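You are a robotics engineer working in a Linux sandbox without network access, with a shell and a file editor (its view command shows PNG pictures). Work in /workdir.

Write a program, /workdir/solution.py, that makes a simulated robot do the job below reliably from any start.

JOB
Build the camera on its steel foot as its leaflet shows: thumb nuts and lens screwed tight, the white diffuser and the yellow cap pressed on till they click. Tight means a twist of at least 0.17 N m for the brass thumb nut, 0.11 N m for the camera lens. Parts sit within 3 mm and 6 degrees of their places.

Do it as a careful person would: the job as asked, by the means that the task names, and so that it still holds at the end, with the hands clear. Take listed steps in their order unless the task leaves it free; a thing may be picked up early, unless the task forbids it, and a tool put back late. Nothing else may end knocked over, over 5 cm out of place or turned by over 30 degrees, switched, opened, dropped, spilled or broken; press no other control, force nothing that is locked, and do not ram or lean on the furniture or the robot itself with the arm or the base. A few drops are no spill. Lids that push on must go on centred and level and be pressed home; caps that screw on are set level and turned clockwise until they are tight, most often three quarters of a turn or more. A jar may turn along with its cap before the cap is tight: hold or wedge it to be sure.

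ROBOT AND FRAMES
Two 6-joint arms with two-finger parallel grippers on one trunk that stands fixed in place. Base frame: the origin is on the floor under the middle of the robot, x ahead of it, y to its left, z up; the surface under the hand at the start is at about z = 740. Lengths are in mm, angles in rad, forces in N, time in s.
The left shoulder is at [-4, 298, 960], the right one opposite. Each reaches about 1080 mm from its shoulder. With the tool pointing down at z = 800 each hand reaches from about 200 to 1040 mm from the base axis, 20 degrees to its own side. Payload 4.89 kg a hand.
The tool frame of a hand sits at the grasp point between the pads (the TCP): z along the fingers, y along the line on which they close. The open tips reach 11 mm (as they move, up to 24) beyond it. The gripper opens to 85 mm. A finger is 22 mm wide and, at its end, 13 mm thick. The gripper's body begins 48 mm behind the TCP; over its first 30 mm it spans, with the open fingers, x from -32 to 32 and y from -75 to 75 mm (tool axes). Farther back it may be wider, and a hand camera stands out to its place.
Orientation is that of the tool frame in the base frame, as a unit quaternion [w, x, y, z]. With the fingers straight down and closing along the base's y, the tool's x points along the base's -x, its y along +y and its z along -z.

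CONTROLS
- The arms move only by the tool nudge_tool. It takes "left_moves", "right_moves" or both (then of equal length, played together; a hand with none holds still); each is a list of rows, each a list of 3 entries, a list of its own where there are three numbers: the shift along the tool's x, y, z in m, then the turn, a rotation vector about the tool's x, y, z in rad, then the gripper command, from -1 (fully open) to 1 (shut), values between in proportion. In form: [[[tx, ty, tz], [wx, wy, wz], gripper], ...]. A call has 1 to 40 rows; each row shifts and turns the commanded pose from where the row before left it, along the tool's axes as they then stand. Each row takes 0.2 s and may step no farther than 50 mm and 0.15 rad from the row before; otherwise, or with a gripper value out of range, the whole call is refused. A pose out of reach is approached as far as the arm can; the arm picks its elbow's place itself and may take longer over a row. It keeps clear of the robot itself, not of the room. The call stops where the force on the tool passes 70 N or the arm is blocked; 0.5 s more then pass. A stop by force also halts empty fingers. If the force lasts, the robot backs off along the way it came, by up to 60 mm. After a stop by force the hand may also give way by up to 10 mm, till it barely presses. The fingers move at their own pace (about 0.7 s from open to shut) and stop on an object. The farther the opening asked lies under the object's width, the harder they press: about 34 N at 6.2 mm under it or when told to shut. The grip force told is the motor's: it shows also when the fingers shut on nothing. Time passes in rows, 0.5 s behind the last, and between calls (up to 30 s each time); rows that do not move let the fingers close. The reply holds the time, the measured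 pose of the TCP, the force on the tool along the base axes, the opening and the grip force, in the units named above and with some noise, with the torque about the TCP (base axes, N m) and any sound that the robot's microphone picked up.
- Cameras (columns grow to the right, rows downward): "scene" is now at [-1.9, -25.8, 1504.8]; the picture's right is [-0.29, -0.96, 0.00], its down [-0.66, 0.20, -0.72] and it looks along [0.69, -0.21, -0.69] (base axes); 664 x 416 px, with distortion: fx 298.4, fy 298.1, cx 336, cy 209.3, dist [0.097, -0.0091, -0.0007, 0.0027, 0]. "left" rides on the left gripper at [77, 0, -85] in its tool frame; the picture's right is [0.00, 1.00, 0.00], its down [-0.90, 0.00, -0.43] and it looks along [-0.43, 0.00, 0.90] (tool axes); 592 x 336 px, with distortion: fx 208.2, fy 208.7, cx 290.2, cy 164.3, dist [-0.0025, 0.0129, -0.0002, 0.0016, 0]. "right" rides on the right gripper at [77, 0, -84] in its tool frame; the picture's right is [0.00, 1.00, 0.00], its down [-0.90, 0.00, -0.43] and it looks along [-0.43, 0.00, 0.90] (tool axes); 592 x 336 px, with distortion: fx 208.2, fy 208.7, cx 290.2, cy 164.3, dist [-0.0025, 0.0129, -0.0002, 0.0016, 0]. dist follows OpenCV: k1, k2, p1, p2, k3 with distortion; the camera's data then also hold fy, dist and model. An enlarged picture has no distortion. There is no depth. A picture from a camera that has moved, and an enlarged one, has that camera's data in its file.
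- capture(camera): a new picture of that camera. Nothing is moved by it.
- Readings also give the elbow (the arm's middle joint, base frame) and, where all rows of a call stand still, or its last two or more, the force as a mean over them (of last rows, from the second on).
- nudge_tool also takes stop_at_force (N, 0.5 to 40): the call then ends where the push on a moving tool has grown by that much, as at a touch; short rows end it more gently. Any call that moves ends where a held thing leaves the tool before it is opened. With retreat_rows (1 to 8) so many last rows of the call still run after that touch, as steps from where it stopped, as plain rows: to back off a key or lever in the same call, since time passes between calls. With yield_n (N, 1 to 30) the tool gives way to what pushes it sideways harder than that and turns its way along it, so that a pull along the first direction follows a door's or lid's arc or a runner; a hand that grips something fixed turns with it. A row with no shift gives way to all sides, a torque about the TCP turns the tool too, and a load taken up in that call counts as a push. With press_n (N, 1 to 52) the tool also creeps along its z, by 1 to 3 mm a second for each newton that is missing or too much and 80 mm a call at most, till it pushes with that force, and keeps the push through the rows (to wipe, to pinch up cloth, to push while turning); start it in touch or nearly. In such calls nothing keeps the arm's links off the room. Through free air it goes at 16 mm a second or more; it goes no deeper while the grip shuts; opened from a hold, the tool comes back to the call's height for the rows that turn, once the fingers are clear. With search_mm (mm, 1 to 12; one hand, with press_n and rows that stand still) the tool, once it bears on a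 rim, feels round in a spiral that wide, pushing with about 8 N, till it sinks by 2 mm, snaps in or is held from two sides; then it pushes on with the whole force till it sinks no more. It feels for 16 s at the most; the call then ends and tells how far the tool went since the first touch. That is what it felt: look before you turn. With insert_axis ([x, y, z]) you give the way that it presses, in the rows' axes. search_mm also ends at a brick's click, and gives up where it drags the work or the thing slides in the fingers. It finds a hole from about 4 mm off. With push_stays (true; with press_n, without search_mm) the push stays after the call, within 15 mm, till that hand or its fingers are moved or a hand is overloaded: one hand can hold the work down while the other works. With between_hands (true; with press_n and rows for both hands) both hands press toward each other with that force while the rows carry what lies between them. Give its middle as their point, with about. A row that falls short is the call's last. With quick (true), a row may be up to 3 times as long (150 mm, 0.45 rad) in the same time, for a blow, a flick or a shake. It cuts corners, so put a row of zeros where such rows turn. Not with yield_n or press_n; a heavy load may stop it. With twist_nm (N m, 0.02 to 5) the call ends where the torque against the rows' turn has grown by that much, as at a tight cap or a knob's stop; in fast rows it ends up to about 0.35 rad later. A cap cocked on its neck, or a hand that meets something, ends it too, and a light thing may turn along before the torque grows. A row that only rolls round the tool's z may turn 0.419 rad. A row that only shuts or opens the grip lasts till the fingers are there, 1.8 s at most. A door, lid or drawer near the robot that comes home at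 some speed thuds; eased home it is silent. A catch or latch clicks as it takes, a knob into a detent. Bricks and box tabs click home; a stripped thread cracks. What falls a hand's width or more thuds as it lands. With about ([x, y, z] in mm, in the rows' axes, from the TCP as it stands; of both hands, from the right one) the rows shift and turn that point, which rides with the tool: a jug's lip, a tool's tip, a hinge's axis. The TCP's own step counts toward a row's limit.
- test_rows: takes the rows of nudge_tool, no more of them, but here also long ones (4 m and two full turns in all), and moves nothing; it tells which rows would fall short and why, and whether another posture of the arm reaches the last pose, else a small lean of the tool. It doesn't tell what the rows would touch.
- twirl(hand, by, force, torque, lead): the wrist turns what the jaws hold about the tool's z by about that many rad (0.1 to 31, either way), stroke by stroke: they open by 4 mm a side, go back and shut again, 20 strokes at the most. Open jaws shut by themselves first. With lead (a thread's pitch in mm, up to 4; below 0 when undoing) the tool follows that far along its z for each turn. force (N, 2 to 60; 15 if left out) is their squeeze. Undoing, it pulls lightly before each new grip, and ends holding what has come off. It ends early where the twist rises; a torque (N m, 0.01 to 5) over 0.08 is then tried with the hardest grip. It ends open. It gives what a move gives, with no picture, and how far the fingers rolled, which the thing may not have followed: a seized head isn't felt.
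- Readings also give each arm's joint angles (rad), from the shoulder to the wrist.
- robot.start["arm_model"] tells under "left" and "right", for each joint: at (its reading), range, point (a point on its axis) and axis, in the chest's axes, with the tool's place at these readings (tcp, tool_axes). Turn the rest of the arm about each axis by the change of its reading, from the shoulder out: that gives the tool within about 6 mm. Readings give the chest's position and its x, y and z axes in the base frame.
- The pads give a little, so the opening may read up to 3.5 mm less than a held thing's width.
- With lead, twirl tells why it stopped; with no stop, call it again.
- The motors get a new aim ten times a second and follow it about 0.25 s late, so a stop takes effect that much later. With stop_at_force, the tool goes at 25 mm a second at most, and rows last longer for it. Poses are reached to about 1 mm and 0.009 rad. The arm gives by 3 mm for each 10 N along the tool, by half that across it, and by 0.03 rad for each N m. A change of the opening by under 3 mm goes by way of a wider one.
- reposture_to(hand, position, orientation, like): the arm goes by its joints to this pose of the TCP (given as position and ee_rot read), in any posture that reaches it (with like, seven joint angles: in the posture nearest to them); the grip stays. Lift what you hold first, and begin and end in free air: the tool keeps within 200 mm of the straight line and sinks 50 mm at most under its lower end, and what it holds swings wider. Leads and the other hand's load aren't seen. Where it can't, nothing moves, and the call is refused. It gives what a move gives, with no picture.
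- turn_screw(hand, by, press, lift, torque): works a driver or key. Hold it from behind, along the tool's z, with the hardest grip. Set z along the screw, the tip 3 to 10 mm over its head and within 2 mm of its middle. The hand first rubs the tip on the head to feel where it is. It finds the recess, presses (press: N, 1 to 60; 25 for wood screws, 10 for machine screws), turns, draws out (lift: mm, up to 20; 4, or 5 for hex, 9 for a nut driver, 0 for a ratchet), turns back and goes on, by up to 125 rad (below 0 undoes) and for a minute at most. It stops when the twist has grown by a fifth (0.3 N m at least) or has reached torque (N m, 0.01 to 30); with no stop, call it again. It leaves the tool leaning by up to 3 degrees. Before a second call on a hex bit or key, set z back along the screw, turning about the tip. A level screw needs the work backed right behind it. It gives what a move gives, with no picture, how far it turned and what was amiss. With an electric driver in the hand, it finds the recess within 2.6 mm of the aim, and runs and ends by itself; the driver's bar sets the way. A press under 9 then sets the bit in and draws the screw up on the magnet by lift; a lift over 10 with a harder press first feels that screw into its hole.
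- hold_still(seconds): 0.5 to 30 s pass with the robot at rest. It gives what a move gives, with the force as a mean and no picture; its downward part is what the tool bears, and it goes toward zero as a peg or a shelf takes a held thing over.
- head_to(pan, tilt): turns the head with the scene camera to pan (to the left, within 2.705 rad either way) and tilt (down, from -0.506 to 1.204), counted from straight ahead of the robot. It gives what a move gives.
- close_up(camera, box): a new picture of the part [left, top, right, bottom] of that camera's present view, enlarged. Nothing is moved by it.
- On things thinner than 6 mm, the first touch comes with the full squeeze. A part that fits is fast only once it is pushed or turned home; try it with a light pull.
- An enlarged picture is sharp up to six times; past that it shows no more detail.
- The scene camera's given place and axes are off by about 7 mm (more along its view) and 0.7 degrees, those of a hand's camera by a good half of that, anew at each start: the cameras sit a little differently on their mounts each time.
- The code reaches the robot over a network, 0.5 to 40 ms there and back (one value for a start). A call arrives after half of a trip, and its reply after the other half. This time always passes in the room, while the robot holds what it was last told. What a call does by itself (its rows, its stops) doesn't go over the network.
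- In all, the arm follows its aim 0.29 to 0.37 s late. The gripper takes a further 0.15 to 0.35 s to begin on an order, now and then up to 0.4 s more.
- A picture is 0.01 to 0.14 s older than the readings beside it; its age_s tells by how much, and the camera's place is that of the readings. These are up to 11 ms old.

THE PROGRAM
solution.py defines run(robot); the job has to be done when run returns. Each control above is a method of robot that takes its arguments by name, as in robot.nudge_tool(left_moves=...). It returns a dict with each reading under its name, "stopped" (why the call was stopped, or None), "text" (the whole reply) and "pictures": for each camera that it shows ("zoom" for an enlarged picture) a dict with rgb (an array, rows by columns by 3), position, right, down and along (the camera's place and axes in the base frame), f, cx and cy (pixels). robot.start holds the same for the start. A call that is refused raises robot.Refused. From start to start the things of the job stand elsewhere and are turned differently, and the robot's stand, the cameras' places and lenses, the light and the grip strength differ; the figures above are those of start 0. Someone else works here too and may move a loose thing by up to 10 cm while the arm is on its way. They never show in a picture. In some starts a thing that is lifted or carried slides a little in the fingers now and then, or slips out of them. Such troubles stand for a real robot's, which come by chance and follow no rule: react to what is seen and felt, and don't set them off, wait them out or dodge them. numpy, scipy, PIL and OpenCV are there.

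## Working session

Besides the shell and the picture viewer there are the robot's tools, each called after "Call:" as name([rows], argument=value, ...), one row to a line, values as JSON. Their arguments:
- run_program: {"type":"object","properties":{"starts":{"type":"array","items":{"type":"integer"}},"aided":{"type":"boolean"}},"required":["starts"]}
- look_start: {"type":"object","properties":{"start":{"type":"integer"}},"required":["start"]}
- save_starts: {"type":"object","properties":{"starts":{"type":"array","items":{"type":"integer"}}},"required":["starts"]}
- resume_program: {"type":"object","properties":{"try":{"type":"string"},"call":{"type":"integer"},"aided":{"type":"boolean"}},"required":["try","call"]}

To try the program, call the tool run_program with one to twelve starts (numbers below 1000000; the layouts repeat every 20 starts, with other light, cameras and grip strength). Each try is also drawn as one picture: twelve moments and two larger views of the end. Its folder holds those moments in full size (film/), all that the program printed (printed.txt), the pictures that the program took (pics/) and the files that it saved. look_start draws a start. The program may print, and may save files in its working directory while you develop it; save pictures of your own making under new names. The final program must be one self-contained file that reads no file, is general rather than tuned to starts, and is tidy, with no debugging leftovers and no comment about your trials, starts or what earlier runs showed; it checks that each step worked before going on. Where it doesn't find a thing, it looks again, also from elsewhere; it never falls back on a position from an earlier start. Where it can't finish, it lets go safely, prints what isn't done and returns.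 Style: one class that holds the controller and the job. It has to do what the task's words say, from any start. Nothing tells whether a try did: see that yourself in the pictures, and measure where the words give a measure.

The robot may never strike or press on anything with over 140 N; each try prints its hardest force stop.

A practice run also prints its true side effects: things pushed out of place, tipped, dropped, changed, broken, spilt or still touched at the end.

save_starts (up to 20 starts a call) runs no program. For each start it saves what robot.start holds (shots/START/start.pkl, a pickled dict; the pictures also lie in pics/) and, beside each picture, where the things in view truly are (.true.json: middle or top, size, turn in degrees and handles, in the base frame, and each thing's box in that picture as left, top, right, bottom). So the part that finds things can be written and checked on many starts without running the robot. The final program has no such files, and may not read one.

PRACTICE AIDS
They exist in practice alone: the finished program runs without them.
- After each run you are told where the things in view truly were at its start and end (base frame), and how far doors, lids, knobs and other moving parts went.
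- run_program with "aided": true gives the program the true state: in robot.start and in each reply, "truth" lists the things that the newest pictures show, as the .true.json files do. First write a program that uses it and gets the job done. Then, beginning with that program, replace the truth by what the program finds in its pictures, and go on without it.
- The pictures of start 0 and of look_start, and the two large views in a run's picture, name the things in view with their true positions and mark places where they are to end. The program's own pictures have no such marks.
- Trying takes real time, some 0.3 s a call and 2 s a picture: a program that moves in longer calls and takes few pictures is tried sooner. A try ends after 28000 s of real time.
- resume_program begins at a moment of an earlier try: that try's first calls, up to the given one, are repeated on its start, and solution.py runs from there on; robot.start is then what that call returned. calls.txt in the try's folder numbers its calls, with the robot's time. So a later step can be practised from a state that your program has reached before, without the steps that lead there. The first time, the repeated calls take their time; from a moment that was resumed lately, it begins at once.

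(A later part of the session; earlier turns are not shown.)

```bash
cd /workdir; ls -R runs/003_start0; cat runs/003_start0/calls.txt; head -c 5000 runs/003_start0/printed.txt
```

```text
runs/003_start0:
calls.txt
film
film.png
pics
printed.txt
solution.py

runs/003_start0/film:
00_0s.png
01_0s.png
02_0s.png
03_0s.png
04_0s.png
05_0s.png
06_1s.png
07_1s.png
08_1s.png
09_1s.png
10_1s.png
11_1s.png

runs/003_start0/pics:
000_left.json
000_left.png
000_right.json
000_right.png
000_scene.json
000_scene.png
001_zoom.json
001_zoom.png
002_zoom.json
002_zoom.png
003_zoom.json
003_zoom.png
004_zoom.json
004_zoom.png
005_zoom.json
005_zoom.png
006_zoom.json
006_zoom.png
007_zoom.json
007_zoom.png
009_right.json
009_right.png
1 0.1 s close_up
2 0.1 s close_up
3 0.1 s close_up
4 0.1 s close_up
5 0.2 s close_up
6 0.2 s close_up
7 0.2 s close_up
8 1.1 s nudge_tool
9 1.1 s capture
10 1.1 s test_rows
11 1.1 s test_rows
[{'name': 'camera foot', 'centre': [806.0, -177.0, 773.0], 'size': [130.0, 90.0, 66.0], 'yaw': -147.0, 'tilt': 0, 'foot_top_z': [740.0, 806.0]}, {'name': 'processor board', 'centre': [1054.0, -184.0, 748.0], 'size': [88.0, 44.0, 15.0], 'yaw': 135.0, 'tilt': 0, 'foot_top_z': [740.0, 755.0]}, {'name': 'brass spacer', 'centre': [554.0, -286.0, 749.0], 'size': [12.0, 12.0, 18.0], 'yaw': 6.0, 'tilt': 0, 'foot_top_z': [740.0, 758.0]}, {'name': 'brass spacer', 'centre': [565.0, -403.0, 749.0], 'size': [12.0, 12.0, 18.0], 'yaw': 143.0, 'tilt': 0, 'foot_top_z': [740.0, 758.0]}, {'name': 'sensor board', 'centre': [874.0, -258.0, 747.0], 'size': [88.0, 44.0, 13.0], 'yaw': -126.0, 'tilt': 0, 'foot_top_z': [740.0, 753.0]}, {'name': 'camera housing', 'centre': [700.0, -447.0, 764.0], 'size': [102.0, 56.0, 49.0], 'yaw': 118.0, 'tilt': 0, 'foot_top_z': [740.0, 789.0]}, {'name': 'colour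 filter', 'centre': [591.0, -249.0, 747.0], 'size': [20.0, 20.0, 15.0], 'yaw': 29.0, 'tilt': 0, 'foot_top_z': [740.0, 755.0]}, {'name': 'focus ring', 'centre': [941.0, -189.0, 746.0], 'size': [42.0, 42.0, 12.0], 'yaw': 110.0, 'tilt': 0, 'foot_top_z': [740.0, 752.0]}, {'name': 'light ring', 'centre': [957.0, -298.0, 750.0], 'size': [58.0, 58.0, 20.0], 'yaw': -163.0, 'tilt': 0, 'foot_top_z': [740.0, 760.0]}, {'name': 'brass thumb nut', 'centre': [843.0, -4.0, 747.0], 'size': [25.0, 25.0, 14.0], 'yaw': -153.0, 'tilt': 0, 'foot_top_z': [740.0, 754.0]}, {'name': 'brass thumb nut', 'centre': [636.0, -344.0, 747.0], 'size': [25.0, 25.0, 14.0], 'yaw': -130.0, 'tilt': 0, 'foot_top_z': [740.0, 754.0]}, {'name': 'camera lens', 'centre': [683.0, -281.0, 772.0], 'size': [38.0, 38.0, 65.0], 'yaw': -165.0, 'tilt': 0, 'foot_top_z': [740.0, 805.0]}, {'name': 'diffuser ring', 'centre': [882.0, -398.0, 744.0], 'size': [58.0, 58.0, 9.0], 'yaw': -125.0, 'tilt': 0, 'foot_top_z': [740.0, 749.0]}, {'name': 'dust cap', 'centre': [787.0, -356.0, 746.0], 'size': [37.0, 37.0, 13.0], 'yaw': -13.0, 'tilt': 0, 'foot_top_z': [740.0, 753.0]}, {'name': 'blue lead', 'centre': [493.0, -439.0, 743.0], 'corners': [[462.0, -389.0, 742.0], [445.0, -404.0, 742.0], [531.0, -502.0, 746.0], [555.0, -477.0, 746.0]], 'top_z': 746.0}, {'name': 'blue plug', 'centre': [575.0, -497.0, 746.0], 'size': [13.0, 13.0, 58.0], 'yaw': -135.0, 'tilt': 90, 'foot_top_z': [740.0, 753.0]}]
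3.96 times; it has an f, cx and cy of its own
{'position': array([  -1.9,  -25.8, 1504.8]), 'right': array([-0.2933, -0.956 ,  0.    ]), 'down': array([-0.6641,  0.2038, -0.7194]), 'along': array([ 0.6877, -0.211 , -0.6946]), 'f': 1180.5, 'cx': 219.5, 'cy': 510.0, 'age_s': 0.093} (415, 664, 3)
(415, 664, 3)
(415, 664, 3)
(415, 664, 3)
(415, 664, 3)
(415, 664, 3)
{'position': array([ 429.7, -437.6, 1077.2]), 'right': array([-1.e-03,  1.e+00,  3.e-04]), 'down': array([9.027e-01, 8.000e-04, 4.304e-01]), 'along': array([ 4.304e-01,  6.000e-04, -9.027e-01]), 'f': 340.1, 'cx': 215.4, 'cy': 55.7, 'age_s': 0.08} (335, 592, 3)
dict_keys(['stopped', 'text', 'time_s', 'left_position', 'left_ee_rot', 'left_force', 'left_wrist_torque', 'left_opening', 'left_grip_force', 'left_joint angles', 'left_elbow', 'right_position', 'right_ee_rot', 'right_force', 'right_wrist_torque', 'right_opening', 'right_grip_force', 'right_joint angles', 'right_elbow', "right joints allow a turn about the tool's z of", 'chest position', 'chest axes', 'head pan, tilt', 'truth', 'pictures']) time_s: 1.1
left_position: [560.5, 8.3, 1036.8]
left_ee_rot: [0.0, 0.0, 1.0, 0.0]
left_force: [-0.5, 0.5, 0.0]
left_wrist_torque: [-0.01, -0.01, 0.02]
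left_opening: 85.4
left_grip_force: 0.0
left_joint angles: [0.48, 0.361, 0.0, 1.412, 1.773, 1.571, 0.48]
left_elbow: [190.0, 343.1, 1356.3]
right_position: [507.3, -437.2, 1001.7]
right_ee_rot: [0.0, 0.0, 1.0, 0.0]
right_force: [0.3, 0.2, 0.3]
right_wrist_torque: [0.0, 0.0, 0.02]
right_opening: 84.9
right_grip_force: 0.0
right_joint angles: [-0.342, -0.093, 0.0, 2.028, 1.936, 1.571, -0.342]
right_elbow: [22.4, -403.5, 1384.5]
right joints allow a turn about the tool's z of: [3.316, -2.618]
chest position: [-0.0, -0.1, 960.1]
chest axes: [[1.0, 0.0, 0.0], [0.0, 1.0, 0.0], [0.0, 0.0, 1.0]]
head pan, tilt: [-0.298, 0.768] dict_keys([])
dict_keys(['stopped', 'text', 'taken', 'truth', 'pictures']) taken dict_keys(['right'])
dict_keys(['stopped', 'text', 'right hand would fall short', 'truth', 'pictures']) right hand would fall short: row 1 (row 1: joint 3 at its end (1 is at the shoulder); short by 58.0 mm and 0.0 rad; no clear posture reaches the last pose from here)
dict_keys(['stopped', 'text', 'right hand would fall short', 'truth', 'pictures']) right hand would fall short: row 1 (row 1: joint 3 at its end (1 is at the shoulder); short by 223.0 mm and 0.0 rad; no clear posture reaches the last pose from here)
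['Refused', '__class__', '__delattr__', '__dict__', '__dir__', '__doc__', '__eq__', '__firstlineno__', '__format__', '__ge__', '__getattr__', '__getattribute__', '__getstate__', '__gt__', '__hash__', '__init__', '__i
```

View /workdir/runs/003_start0/film.png

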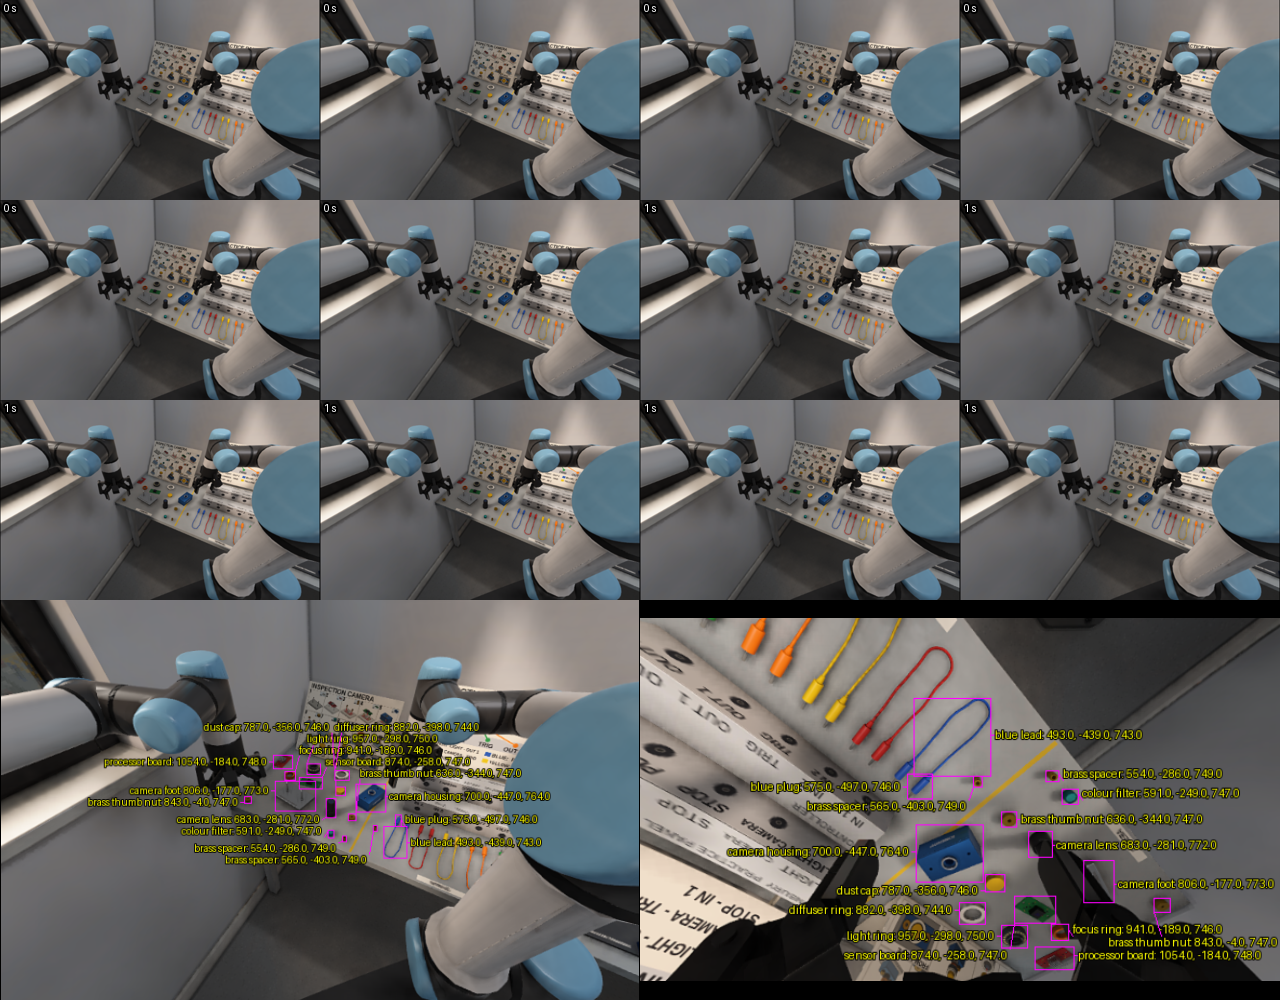

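View /workdir/runs/003_start0/pics/001_zoom.png

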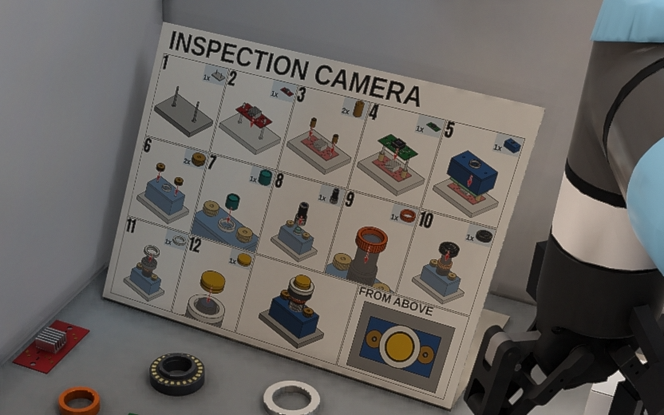

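View /workdir/runs/003_start0/pics/002_zoom.png

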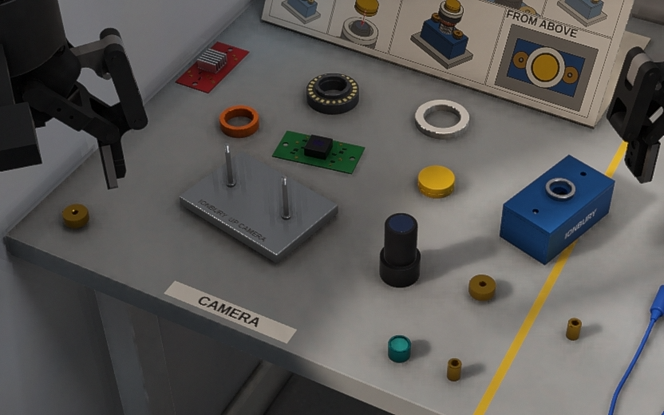

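View /workdir/runs/003_start0/pics/003_zoom.png

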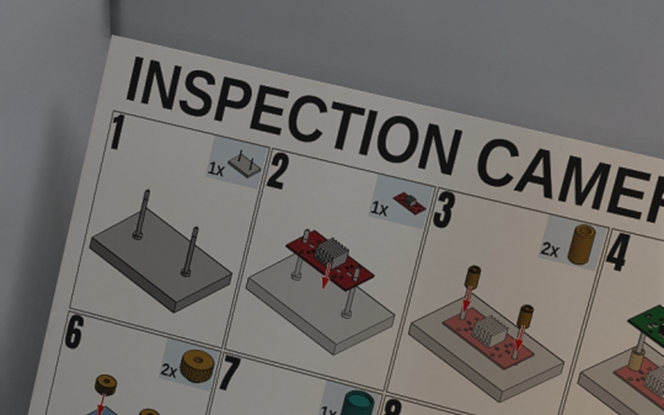

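```bash
cd /workdir; cat > tmp/stats.py <<'E'
import json,numpy as np
import matplotlib
E
python3 -c "import matplotlib; print(matplotlib.__version__)"; python3 -c "import cv2,scipy,numpy,PIL; print(cv2.__version__,scipy.__version__,numpy.__version__,PIL.__version__)"; pip list 2>/dev/null | head -50; which gcc g++ clang
cat > tmp/stats.py <<'E'
import json,numpy as np
names=['camera foot','processor board','brass spacer','sensor board','camera housing','brass thumb nut','colour filter','camera lens','focus ring','light ring','diffuser ring','dust cap']
for s in range(20):
    T={}
    for c in ('scene','left','right'):
        for t in json.load(open(f'/workdir/shots/{s}/pics/000_{c}.true.json'))['things']:
            if t['name'] in names: T[(t['name'],tuple(t.get('centre')))]=t
    out=[]
    for n in names:
        for k,t in T.items():
            if k[0]==n:
                p=np.array(k[1][:2]); dl=np.hypot(*(p-[60,420])); dr=np.hypot(*(p-[60,-420]))
                out.append(f"{n.split()[-1][:4] if 'ring' not in n and 'board' not in n else n[:4]}:{min(dl,dr):.0f}{'L' if dl<dr else 'R'}")
    f=[t for t in T.values() if t['name']=='camera foot'][0]
    P=np.array([k[1][:2] for k in T]); 
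    R=np.array([[1,-1],[1,1]])/2**.5
    Q=(P-f['centre'][:2])@R.T
    print(s,len(T),f['centre'][:2],f['yaw'],' '.join(out), '| u',Q[:,0].min().round(),Q[:,0].max().round(),'v',Q[:,1].min().round(),Q[:,1].max().round(), 'tilts',set(t['tilt'] for t in T.values()))
E
python3 tmp/stats.py
```

```text
4.12.0 1.16.1 2.3.5 12.3.0
0 14 [806.0, -177.0] -147.0 foot:785R proc:1022R spac:512R spac:505R sens:830R hous:641R nut:887R nut:581R filt:558R lens:638R focu:911R ligh:905R diff:822R cap:730R | u -101.0 210.0 v -330.0 170.0 tilts {0}
1 14 [780.0, -156.0] 137.0 foot:767R proc:914R spac:817R spac:672R sens:818R hous:670R nut:912R nut:993R filt:558R lens:945L focu:974R ligh:647R diff:753R cap:870R | u -37.0 261.0 v -236.0 220.0 tilts {0}
2 14 [610.0, 406.0] 123.0 foot:550L proc:656L spac:560L spac:651L sens:785L hous:719L nut:604L nut:667L filt:604L lens:590L focu:513L ligh:758L diff:774L cap:670L | u -187.0 189.0 v -101.0 311.0 tilts {0}
3 14 [604.0, 493.0] -100.0 foot:549L proc:684L spac:651L spac:704L sens:644L hous:545L nut:661L nut:756L filt:614L lens:585L focu:808L ligh:536L diff:729L cap:761L | u -161.0 324.0 v -182.0 279.0 tilts {0}
4 14 [604.0, 429.0] -153.0 foot:544L proc:814L spac:833L spac:703L sens:702L hous:695L nut:562L nut:608L filt:831L lens:679L focu:628L ligh:715L diff:572L cap:793L | u -126.0 339.0 v -114.0 308.0 tilts {0}
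5 14 [807.0, -157.0] -131.0 foot:792R proc:990R spac:685R spac:596R sens:689R hous:553R nut:922R nut:651R filt:811R lens:758R focu:1052R ligh:883R diff:828R cap:686R | u -99.0 239.0 v -291.0 183.0 tilts {0}
6 14 [574.0, 502.0] -94.0 foot:520L proc:643L spac:518L spac:534L sens:787L hous:628L nut:525L nut:452L filt:673L lens:780L focu:536L ligh:672L diff:729L cap:471L | u -117.0 286.0 v -221.0 278.0 tilts {0}
7 14 [750.0, -237.0] 43.0 foot:714R proc:918R spac:661R spac:803R sens:909R hous:791R nut:1036R nut:843R filt:821R lens:752R focu:940R ligh:623R diff:650R cap:919R | u -114.0 199.0 v -160.0 271.0 tilts {0}
8 14 [725.0, -213.0] -158.0 foot:696R proc:860R spac:796R spac:590R sens:838R hous:664R nut:900R nut:843R filt:657R lens:993R focu:959R ligh:856R diff:727R cap:520R | u -39.0 260.0 v -194.0 233.0 tilts {0}
9 14 [568.0, 351.0] 163.0 foot:513L proc:505L spac:694L spac:686L sens:570L hous:557L nut:507L nut:770L filt:786L lens:715L focu:781L ligh:694L diff:739L cap:765L | u -165.0 282.0 v -170.0 328.0 tilts {0}
10 14 [754.0, -157.0] 118.0 foot:742R proc:941R spac:585R spac:477R sens:691R hous:676R nut:912R nut:563R filt:803R lens:861R focu:908L ligh:981R diff:859R cap:748R | u -35.0 279.0 v -312.0 193.0 tilts {0}
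11 14 [561.0, 579.0] 92.0 foot:526L proc:671L spac:538L spac:748L sens:679L hous:647L nut:730L nut:716L filt:644L lens:640L focu:530L ligh:793L diff:807L cap:826L | u 0.0 430.0 v -200.0 192.0 tilts {0}
12 14 [745.0, -271.0] -135.0 foot:701R proc:952R spac:666R spac:676R sens:767R hous:577R nut:887R nut:518R filt:903R lens:826R focu:714R ligh:842R diff:861R cap:435R | u -83.0 209.0 v -284.0 223.0 tilts {0}
13 14 [586.0, 392.0] -87.0 foot:527L proc:647L spac:618L spac:769L sens:665L hous:709L nut:455L nut:665L filt:618L lens:566L focu:834L ligh:743L diff:781L cap:568L | u -141.0 255.0 v -136.0 330.0 tilts {0}
14 14 [819.0, -104.0] -48.0 foot:822R proc:1028R spac:776R spac:733R sens:975L hous:596R nut:874L nut:809R filt:763R lens:742R focu:881R ligh:998R diff:912R cap:701R | u -80.0 257.0 v -286.0 172.0 tilts {0}
15 14 [828.0, -198.0] 139.0 foot:799R proc:869L spac:757R spac:748R sens:563R hous:676R nut:648R nut:967R filt:685R lens:917R focu:895R ligh:1019R diff:852R cap:717R | u -146.0 204.0 v -268.0 177.0 tilts {0}
16 13 [820.0, -178.0] -149.0 foot:798R proc:986R spac:812R sens:648R hous:504R nut:893L nut:681R filt:892R lens:911R focu:1032R ligh:751R diff:829R cap:630R | u -115.0 195.0 v -287.0 180.0 tilts {0}
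17 14 [568.0, 485.0] -90.0 foot:512L proc:629L spac:731L spac:454L sens:631L hous:594L nut:475L nut:430L filt:609L lens:522L focu:737L ligh:738L diff:635L cap:722L | u -210.0 233.0 v -209.0 261.0 tilts {0}
18 14 [631.0, 316.0] 101.0 foot:580L proc:690L spac:658L spac:598L sens:796L hous:748L nut:660L nut:762L filt:850L lens:536L focu:807L ligh:592L diff:724L cap:768L | u -139.0 227.0 v -149.0 296.0 tilts {0}
19 14 [524.0, 461.0] 5.0 foot:466L proc:628L spac:430L spac:509L sens:616L hous:745L nut:471L nut:491L filt:595L lens:535L focu:710L ligh:732L diff:778L cap:579L | u -90.0 325.0 v -130.0 303.0 tilts {0}Traceback (most recent call last):
  File "<string>", line 1, in <module>
    import matplotlib; print(matplotlib.__version__)
    ^^^^^^^^^^^^^^^^^
ModuleNotFoundError: No module named 'matplotlib'
which: no gcc in (/usr/local/sbin:/usr/local/bin:/usr/sbin:/usr/bin:/sbin:/bin)
which: no g++ in (/usr/local/sbin:/usr/local/bin:/usr/sbin:/usr/bin:/sbin:/bin)
which: no clang in (/usr/local/sbin:/usr/local/bin:/usr/sbin:/usr/bin:/sbin:/bin)
```

```bash
cd /workdir; mkdir -p dev; cat > dev/base0.py <<'E'
import numpy as np, pickle, cv2
from scipy.spatial.transform import Rotation as Rot

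def down(yaw, tilt=0.0, toward=0.0):
    """Tool pointing down; tool x points along -(cos yaw, sin yaw)."""
    R = Rot.from_euler('z', yaw).as_matrix() @ np.diag([-1., 1., -1.])
    ax = np.array([np.sin(toward), -np.cos(toward), 0.])
    return Rot.from_rotvec(ax * tilt).as_matrix() @ R

class X:
    def __init__(s, robot):
        s.r = robot; s.last = robot.start; s.g = {'left': -1., 'right': -1.}; s.log = []
        s.truth = robot.start.get('truth')
    def upd(s, r):
        if 'left_position' in r: s.last = r
        if r.get('truth'): s.truth = r['truth']
        return r
    def pose(s, h):
        q = s.last[h + '_ee_rot']
        return np.array(s.last[h + '_position']), Rot.from_quat([q[1], q[2], q[3], q[0]]).as_matrix()
    def rows(s, h, p, R, step=40., astep=0.14, g=None):
        p0, R0 = s.pose(h)
        rv = Rot.from_matrix(R0.T @ R).as_rotvec()
        n = max(1, int(np.ceil(max(np.linalg.norm(p - p0) / step, np.linalg.norm(rv) / astep))))
        out = []
        for i in range(n):
            Ri = R0 @ Rot.from_rotvec(rv * i / n).as_matrix()
            out.append([list(Ri.T @ (p - p0) / n / 1000), list(rv / n), s.g[h]])
        return out
    def move(s, h, p, R, **kw):
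        p = np.array(p, float)
        rows = s.rows(h, p, R, **{k: kw.pop(k) for k in ('step', 'astep') if k in kw})
        for i in range(0, len(rows), 40):
            r = s.upd(s.r.nudge_tool(**{h + '_moves': rows[i:i + 40]}, **kw))
        p1, R1 = s.pose(h)
        print('move', p.round(1), 'err', (p1 - p).round(2), Rot.from_matrix(R1 @ R.T).as_rotvec().round(4), r['stopped'], 't', r['time_s'])
        return r
    def shot(s, h, P=None, zoom=4., tag=''):
        if P is None:
            r = s.upd(s.r.capture(camera=h)); pic = r['pictures'][h]
        else:
            p, R = s.pose(h)
            c = p + R @ np.array([77, 0, -85.])
            d = R.T @ (np.array(P) - c)
            x, y, z = d[1], d @ [-0.903, 0, -0.43], d @ [-0.43, 0, 0.903]
            u, v = 290.2 + 208.2 * x / z, 164.3 + 208.7 * y / z
            w, hh = 296 / zoom, 168 / zoom
            u = np.clip(u, w, 592 - w); v = np.clip(v, hh, 336 - hh)
            r = s.upd(s.r.close_up(camera=h, box=[int(u - w), int(v - hh), int(u + w), int(v + hh)])); pic = r['pictures']['zoom']
        s.log.append(dict(tag=tag, pic=pic, hand=h, pose=s.pose(h), truth=s.truth))
        return pic
    def save(s):
        pickle.dump(s.log, open('log.pkl', 'wb'))
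    def thing(s, name, i=0):
        return [t for t in s.truth0 if t['name'] == name][i]
E
cat > dev/e1.py <<'E'
def run(robot):
    x = X(robot); x.truth0 = robot.start['truth']; h = 'left'
    x.move('right', [450, -250, 1050], down(0))
    p, R = x.pose(h)
    for d in ([0,0,0],[0,0,0],[1,0,0],[1,0,0],[0.3,0,0],[0.3,0,0],[0,0.3,0],[0,0.3,0],[0,0,0],[-0.3,0,0],[-0.3,0,0],[0,0,5],[0,0,-5],[20,0,0],[-20,0,0],[0,0,0]):
        r = x.upd(robot.nudge_tool(left_moves=[[[v / 1000 for v in d], [0, 0, 0], -1]]))
        print(d, r['left_position'], r['left_ee_rot'], r['left_joint angles'])
    # leaflet
    x.move(h, [700, 450, 960], down(0, 0.5, 0))
    x.shot(h, tag='leaf')
    for t in x.truth0:
        if 'size' not in t or 'plug' in t['name']: continue
        c = np.array(t['centre']); yaw = np.arctan2(c[1] - 420, c[0] - 60)
        top = t['foot_top_z'][1]
        x.move(h, [c[0], c[1], 840], down(yaw))
        if t['name'] == 'camera foot': x.shot(h, tag='full')
        x.shot(h, c, 2.2 if t['size'][0] > 80 else 4 if t['size'][0] > 30 else 6, t['name'])
    x.save()
E
cat dev/base0.py dev/e1.py > solution.py
```

```text
(no output)
```

Call:
run_program(starts=[2], aided=true)

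```text
start 2: the program ran to its end; ended at 54 s after 48 calls; force stops 0; side effects: pressed on wallx+ with the arm or base; picture: runs/004_start2/film.png
truly, at the start (base frame, mm): camera foot middle [610.0, 406.0, 773.0], turned 123.0 degrees; processor board middle [649.0, 708.0, 748.0], turned 162.0 degrees; brass spacer middle [600.0, 273.0, 749.0], turned -55.0 degrees; brass spacer middle [681.0, 225.0, 749.0], turned -129.0 degrees; sensor board middle [812.0, 644.0, 747.0], turned -89.0 degrees; camera housing middle [768.0, 297.0, 764.0], turned 88.0 degrees; colour filter middle [637.0, 242.0, 747.0], turned -157.0 degrees; focus ring middle [540.0, 600.0, 746.0], turned 146.0 degrees; light ring middle [814.0, 502.0, 750.0], turned -60.0 degrees; brass thumb nut middle [647.0, 563.0, 747.0], turned -147.0 degrees; brass thumb nut middle [727.0, 400.0, 747.0], turned -159.0 degrees; camera lens middle [610.0, 633.0, 772.0], turned 96.0 degrees; diffuser ring middle [834.0, 405.0, 744.0], turned 61.0 degrees; dust cap middle [710.0, 584.0, 746.0], turned 150.0 degrees; red lead middle [609.0, 58.0, 743.0]; yellow lead middle [610.0, -22.0, 743.0]
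truly, at the end (base frame, mm): camera foot middle [610.0, 406.0, 773.0], turned 123.0 degrees; processor board middle [649.0, 708.0, 748.0], turned 162.0 degrees; brass spacer middle [600.0, 273.0, 749.0], turned -55.0 degrees; brass spacer middle [681.0, 225.0, 749.0], turned -129.0 degrees; sensor board middle [812.0, 644.0, 747.0], turned -89.0 degrees; camera housing middle [768.0, 297.0, 764.0], turned 88.0 degrees; colour filter middle [637.0, 242.0, 747.0], turned -157.0 degrees; focus ring middle [540.0, 600.0, 746.0], turned 146.0 degrees; light ring middle [814.0, 502.0, 750.0], turned -60.0 degrees; brass thumb nut middle [647.0, 563.0, 747.0], turned -147.0 degrees; brass thumb nut middle [727.0, 400.0, 747.0], turned -159.0 degrees; camera lens middle [610.0, 633.0, 772.0], turned 96.0 degrees; diffuser ring middle [834.0, 405.0, 744.0], turned 61.0 degrees; dust cap middle [710.0, 584.0, 746.0], turned 150.0 degrees; camera leaflet middle [1021.0, 496.0, 873.0], turned -93.0 degrees; track bed middle [628.0, -455.0, 779.0], turned -90.0 degrees
, 554.3, 1053.8] [0.0, 0.0, 1.0, 0.0] [-0.761, -0.365, 0.0, 2.093, 1.728, 1.571, -0.761]
[0, 0.3, 0] [395.7, 554.2, 1053.8] [0.0, 0.0, 1.0, 0.0] [-0.761, -0.365, 0.0, 2.093, 1.728, 1.571, -0.761]
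[0, 0, 0] [395.7, 554.3, 1053.8] [0.0, 0.0, 1.0, 0.0] [-0.761, -0.365, 0.0, 2.093, 1.728, 1.571, -0.761]
[-0.3, 0, 0] [395.7, 554.3, 1053.8] [0.0, 0.0, 1.0, 0.0] [-0.761, -0.365, 0.0, 2.093, 1.728, 1.571, -0.761]
[-0.3, 0, 0] [396.4, 554.7, 1054.1] [0.0, 0.0, 1.0, 0.0] [-0.759, -0.361, 0.0, 2.091, 1.728, 1.571, -0.759]
[0, 0, 5] [396.6, 554.7, 1048.7] [0.0, 0.0, 1.0, 0.0] [-0.759, -0.36, 0.0, 2.101, 1.744, 1.571, -0.759]
[0, 0, -5] [396.4, 554.6, 1053.9] [0.0, 0.0, 1.0, 0.0] [-0.759, -0.361, 0.0, 2.091, 1.728, 1.571, -0.759]
[20, 0, 0] [376.3, 554.1, 1054.8] [0.001, 0.0, 1.0, 0.0] [-0.803, -0.417, 0.0, 2.121, 1.705, 1.569, -0.803]
[-20, 0, 0] [396.1, 553.7, 1054.3] [-0.001, 0.0, 1.0, 0.0] [-0.757, -0.363, 0.0, 2.089, 1.726, 1.573, -0.757]
[0, 0, 0] [396.3, 553.6, 1054.3] [0.0, 0.0, 1.0, 0.0] [-0.757, -0.363, 0.0, 2.091, 1.726, 1.571, -0.757]
move [700. 450. 960.] err [ 1.5 -0.6  1.1] [ 0.001   0.0071 -0.0039] None t 18.9
move [610. 406. 840.] err [-2.2  0.9  0.8] [-0.0061 -0.0079  0.0015] None t 20.4
move [649. 708. 840.] err [-10.1 -85.1  -5.8] [-0.0096  0.006  -0.109 ] stopped in row 8 (left hand): the arm was blocked (forearm on something outside); the commanded pose is now the measured one t 23.4
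move [600. 273. 840.] err [-1.3 -0.4  0.7] [ 0.0003  0.002  -0.001 ] None t 26.1
move [681. 225. 840.] err [ 2.2 -0.5 -1.5] [-0.0017  0.0023  0.0052] None t 27.4
move [812. 644. 840.] err [ -6.5 -41.4   4.8] [-0.0037 -0.0026 -0.0408] stopped in row 11 (left hand): the arm was blocked (forearm on something outside); the commanded pose is now the measured one t 31.1
move [768. 297. 840.] err [-0.3 -1.3 -0.3] [ 0.0042  0.0016 -0.0022] None t 33.5
move [637. 242. 840.] err [1.  1.8 0.1] [-0.0085 -0.0028  0.0021] None t 35.0
move [540. 600. 840.] err [-1.8 -1.2  2. ] [ 0.0004 -0.002   0.0011] None t 37.7
move [814. 502. 840.] err [1.7 2.7 0.9] [-0.002  -0.0001 -0.0023] None t 40.9
move [647. 563. 840.] err [-2.1 -4.2 -0.3] [0.0057 0.0027 0.0036] None t 43.5
move [727. 400. 840.] err [ 0.1  2.1 -1.7] [ 0.     0.    -0.004] None t 45.4
move [610. 633. 840.] err [ 2.1 -2.1  2.3] [ 0.0011 -0.0059  0.0045] None t 47.5
move [834. 405. 840.] err [-0.4  0.6 -2.5] [ 0.0001  0.008  -0.0006] None t 50.7
move [710. 584. 840.] err [ 2.5 -1.6 -1.9] [ 0.0007 -0.006  -0.0066] None t 53.5
```

```bash
cd /workdir; ls runs/004_start2 runs/004_start2/pics | tr '\n' ' '; head -18 runs/004_start2/printed.txt; cat > tmp/mont.py <<'E'
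import sys,pickle,numpy as np,cv2
from PIL import Image
def mont(ims,cols,path,scale=1.0,labels=None):
    out=[]
    H=max(i.shape[0] for i in ims);W=max(i.shape[1] for i in ims)
    for k,i in enumerate(ims):
        c=np.zeros((H,W,3),np.uint8); c[:i.shape[0],:i.shape[1]]=i if i.ndim==3 else i[...,None]
        if scale!=1: c=cv2.resize(c,None,fx=scale,fy=scale,interpolation=cv2.INTER_AREA if scale<1 else cv2.INTER_CUBIC)
        if labels: cv2.putText(c,str(labels[k]),(3,14),0,0.5,(255,255,0),1)
        out.append(c)
    while len(out)%cols: out.append(np.zeros_like(out[0]))
    Image.fromarray(np.vstack([np.hstack(out[i:i+cols]) for i in range(0,len(out),cols)])).save(path)
if __name__=='__main__':
    L=pickle.load(open(sys.argv[1],'rb'))
    a,b=int(sys.argv[2]),int(sys.argv[3]); cols=int(sys.argv[4]) if len(sys.argv)>4 else 3
    sc=float(sys.argv[5]) if len(sys.argv)>5 else 1
    L=list(enumerate(L))[a:b]
    mont([l['pic']['rgb'] for i,l in L],cols,'/workdir/tmp/m.png',sc,[f"{i} {l['tag']}" for i,l in L])
E
python3 tmp/mont.py runs/004_start2/log.pkl 0 16 3
```

```text
runs/004_start2: calls.txt film film.png log.pkl pics printed.txt solution.py  runs/004_start2/pics: 000_left.json 000_left.png 000_right.json 000_right.png 000_scene.json 000_scene.png 022_left.json 022_left.png 024_left.json 024_left.png 025_zoom.json 025_zoom.png 028_zoom.json 028_zoom.png 030_zoom.json 030_zoom.png 032_zoom.json 032_zoom.png 035_zoom.json 035_zoom.png 037_zoom.json 037_zoom.png 039_zoom.json 039_zoom.png 042_zoom.json 042_zoom.png 044_zoom.json 044_zoom.png 047_zoom.json 047_zoom.png 049_zoom.json 049_zoom.png 051_zoom.json 051_zoom.png 054_zoom.json 054_zoom.png 056_zoom.json 056_zoom.png move [ 450. -250. 1050.] err [-1.4 -1.5 -0.1] [ 0.006 -0.004  0.   ] None t 2.3
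[0, 0, 0] [398.1, 553.6, 1054.0] [0.0, 0.0, 1.0, 0.0] [-0.754, -0.358, 0.0, 2.089, 1.73, 1.571, -0.754]
[0, 0, 0] [398.1, 553.6, 1054.0] [0.0, 0.0, 1.0, 0.0] [-0.754, -0.358, 0.0, 2.089, 1.73, 1.571, -0.754]
[1, 0, 0] [398.1, 553.6, 1054.0] [0.0, 0.0, 1.0, 0.0] [-0.754, -0.358, 0.0, 2.089, 1.73, 1.571, -0.754]
[1, 0, 0] [396.0, 553.3, 1053.8] [0.0, 0.0, 1.0, 0.0] [-0.757, -0.365, 0.0, 2.093, 1.728, 1.571, -0.757]
[0.3, 0, 0] [396.1, 553.3, 1053.8] [0.0, 0.0, 1.0, 0.0] [-0.757, -0.365, 0.0, 2.091, 1.728, 1.571, -0.757]
[0.3, 0, 0] [396.1, 553.3, 1053.8] [0.0, 0.0, 1.0, 0.0] [-0.757, -0.363, 0.0, 2.091, 1.728, 1.571, -0.757]
[0, 0.3, 0] [395.7, 554.3, 1053.8] [0.0, 0.0, 1.0, 0.0] [-0.761, -0.365, 0.0, 2.093, 1.728, 1.571, -0.761]
[0, 0.3, 0] [395.7, 554.2, 1053.8] [0.0, 0.0, 1.0, 0.0] [-0.761, -0.365, 0.0, 2.093, 1.728, 1.571, -0.761]
[0, 0, 0] [395.7, 554.3, 1053.8] [0.0, 0.0, 1.0, 0.0] [-0.761, -0.365, 0.0, 2.093, 1.728, 1.571, -0.761]
[-0.3, 0, 0] [395.7, 554.3, 1053.8] [0.0, 0.0, 1.0, 0.0] [-0.761, -0.365, 0.0, 2.093, 1.728, 1.571, -0.761]
[-0.3, 0, 0] [396.4, 554.7, 1054.1] [0.0, 0.0, 1.0, 0.0] [-0.759, -0.361, 0.0, 2.091, 1.728, 1.571, -0.759]
[0, 0, 5] [396.6, 554.7, 1048.7] [0.0, 0.0, 1.0, 0.0] [-0.759, -0.36, 0.0, 2.101, 1.744, 1.571, -0.759]
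[0, 0, -5] [396.4, 554.6, 1053.9] [0.0, 0.0, 1.0, 0.0] [-0.759, -0.361, 0.0, 2.091, 1.728, 1.571, -0.759]
[20, 0, 0] [376.3, 554.1, 1054.8] [0.001, 0.0, 1.0, 0.0] [-0.803, -0.417, 0.0, 2.121, 1.705, 1.569, -0.803]
[-20, 0, 0] [396.1, 553.7, 1054.3] [-0.001, 0.0, 1.0, 0.0] [-0.757, -0.363, 0.0, 2.089, 1.726, 1.573, -0.757]
[0, 0, 0] [396.3, 553.6, 1054.3] [0.0, 0.0, 1.0, 0.0] [-0.757, -0.363, 0.0, 2.091, 1.726, 1.571, -0.757]
move [700. 450. 960.] err [ 1.5 -0.6  1.1] [ 0.001   0.0071 -0.0039] None t 18.9
```

View /workdir/tmp/m.png

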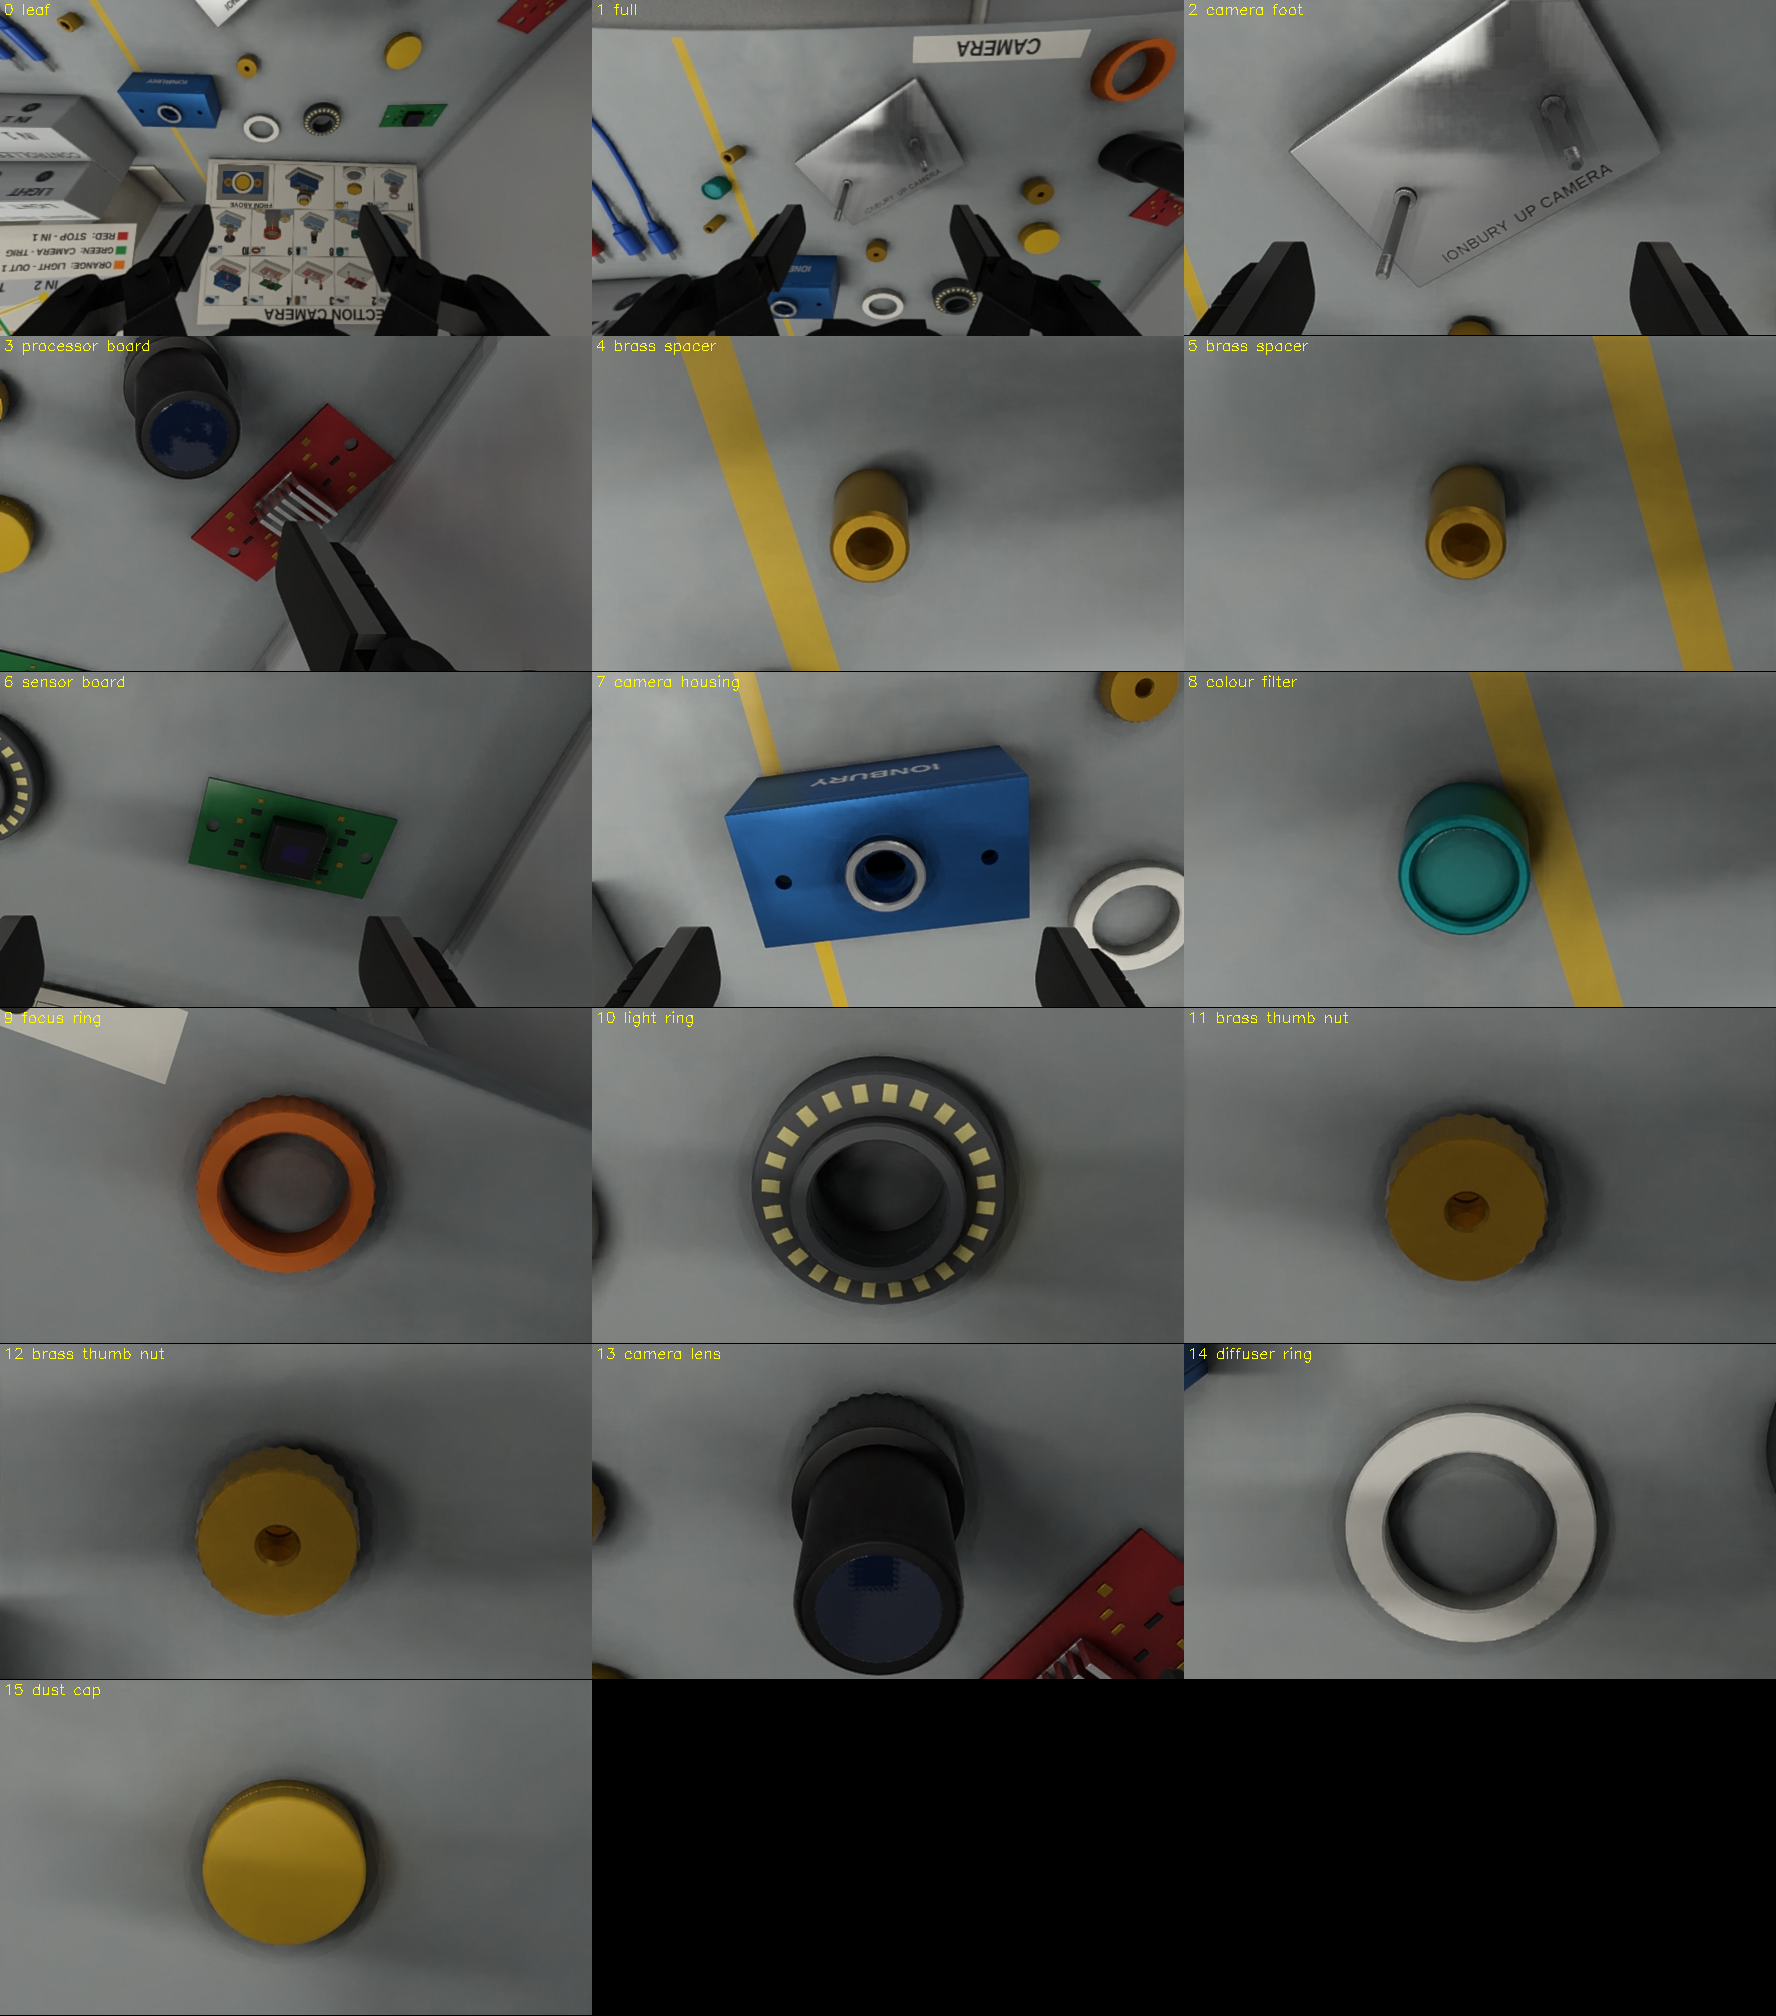

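```bash
cd /workdir; python3 - <<'E'
import json,numpy as np
names=['camera foot','processor board','brass spacer','sensor board','camera housing','brass thumb nut','colour filter','camera lens','focus ring','light ring','diffuser ring','dust cap']
for s in range(20):
    T={}
    for c in ('scene','left','right'):
        for t in json.load(open(f'/workdir/shots/{s}/pics/000_{c}.true.json'))['things']:
            if t['name'] not in names: T[(t['name'],tuple(t.get('centre')))]=t
    print(s,[(k[0],k[1][:2],t.get('yaw')) for k,t in T.items()])
E
cat > dev/e2.py <<'E'
def run(robot):
    x = X(robot); x.truth0 = robot.start['truth']; h = 'left'
    x.move('right', [450, -250, 1050], down(0))
    x.move(h, [700, 450, 1000], down(0, 0.7, 0))
    x.move(h, [830, 490, 1000], down(0, 1.2, 0))
    x.shot(h, tag='leaf')
    print([t for t in x.truth if 'leaf' in t['name']])
    for z in (930, 870, 800):
        for y in (620, 496, 370):
            x.shot(h, [1021 + (z - 873) * .3, y, z], 4, 'leaf')
    x.move(h, [600, 400, 900], down(0))
    x.move(h, [600, 400, 850], down(0))
    rng = np.random.default_rng(0)
    cmd = np.zeros(3); p0 = x.pose(h)[0]; out = []
    def go(ds, tag):
        nonlocal cmd
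        r = x.upd(robot.nudge_tool(left_moves=[[[v / 1000 for v in d], [0, 0, 0], -1] for d in ds]))
        cmd = cmd + np.diag([-1, 1, -1]) @ np.sum(ds, 0)
        print(tag, cmd.round(2), (np.array(r['left_position']) - p0 - cmd).round(2), r['left_ee_rot'], r['left_force'])
    for ax in range(3):
        for sg in (1, -1):
            for i in range(8):
                d = np.zeros(3); d[ax] = 0.4 * sg
                go([d], 'step')
    for i in range(8):
        d = rng.normal(size=3) * 6
        go([d, [0,0,0]], 'away')
        go([-d + [0, 0, -10], [0,0,0], [0, 0, 10]], 'back')
    for i in range(3):
        r = x.upd(robot.hold_still(seconds=2)); print((np.array(r['left_position']) - p0 - cmd).round(2))
    x.save()
E
cat dev/base0.py dev/e2.py > solution.py
```

```text
0 [('blue lead', (493.0, -439.0), None), ('blue plug', (575.0, -497.0), -135.0)]
1 [('blue plug', (586.0, -486.0), -135.0), ('blue plug', (611.0, -461.0), -135.0)]
2 [('red lead', (609.0, 58.0), None), ('yellow lead', (610.0, -22.0), None)]
3 [('red lead', (609.0, 58.0), None), ('yellow lead', (610.0, -22.0), None)]
4 [('red lead', (609.0, 8.0), None), ('blue lead', (610.0, 88.0), None)]
5 [('red lead', (472.0, -460.0), None), ('blue lead', (529.0, -404.0), None)]
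6 [('red lead', (559.0, 58.0), None), ('yellow lead', (560.0, -22.0), None)]
7 [('blue plug', (586.0, -486.0), -135.0), ('red plug', (554.0, -518.0), -135.0)]
8 [('red plug', (494.0, -578.0), -135.0), ('red plug', (519.0, -553.0), -135.0)]
9 [('blue lead', (560.0, 38.0), None), ('red lead', (559.0, -42.0), None)]
10 [('blue plug', (550.0, -521.0), -135.0), ('red plug', (519.0, -553.0), -135.0)]
11 [('blue lead', (610.0, 89.0), None), ('red lead', (609.0, 8.0), None)]
12 [('blue lead', (493.0, -510.0), None), ('red lead', (436.0, -566.0), None)]
13 [('blue lead', (610.0, 38.0), None), ('red lead', (609.0, -42.0), None)]
14 [('blue lead', (564.0, -369.0), None), ('blue plug', (646.0, -426.0), -135.0)]
15 [('blue lead', (493.0, -439.0), None), ('red lead', (436.0, -496.0), None)]
16 [('blue plug', (586.0, -486.0), -135.0), ('blue plug', (611.0, -461.0), -135.0), ('red plug', (554.0, -518.0), -135.0)]
17 [('red lead', (559.0, 58.0), None), ('blue lead', (560.0, 138.0), None)]
18 [('red lead', (609.0, -92.0), None), ('blue lead', (610.0, -12.0), None)]
19 [('red lead', (559.0, 8.0), None), ('blue lead', (560.0, 88.0), None)]
```

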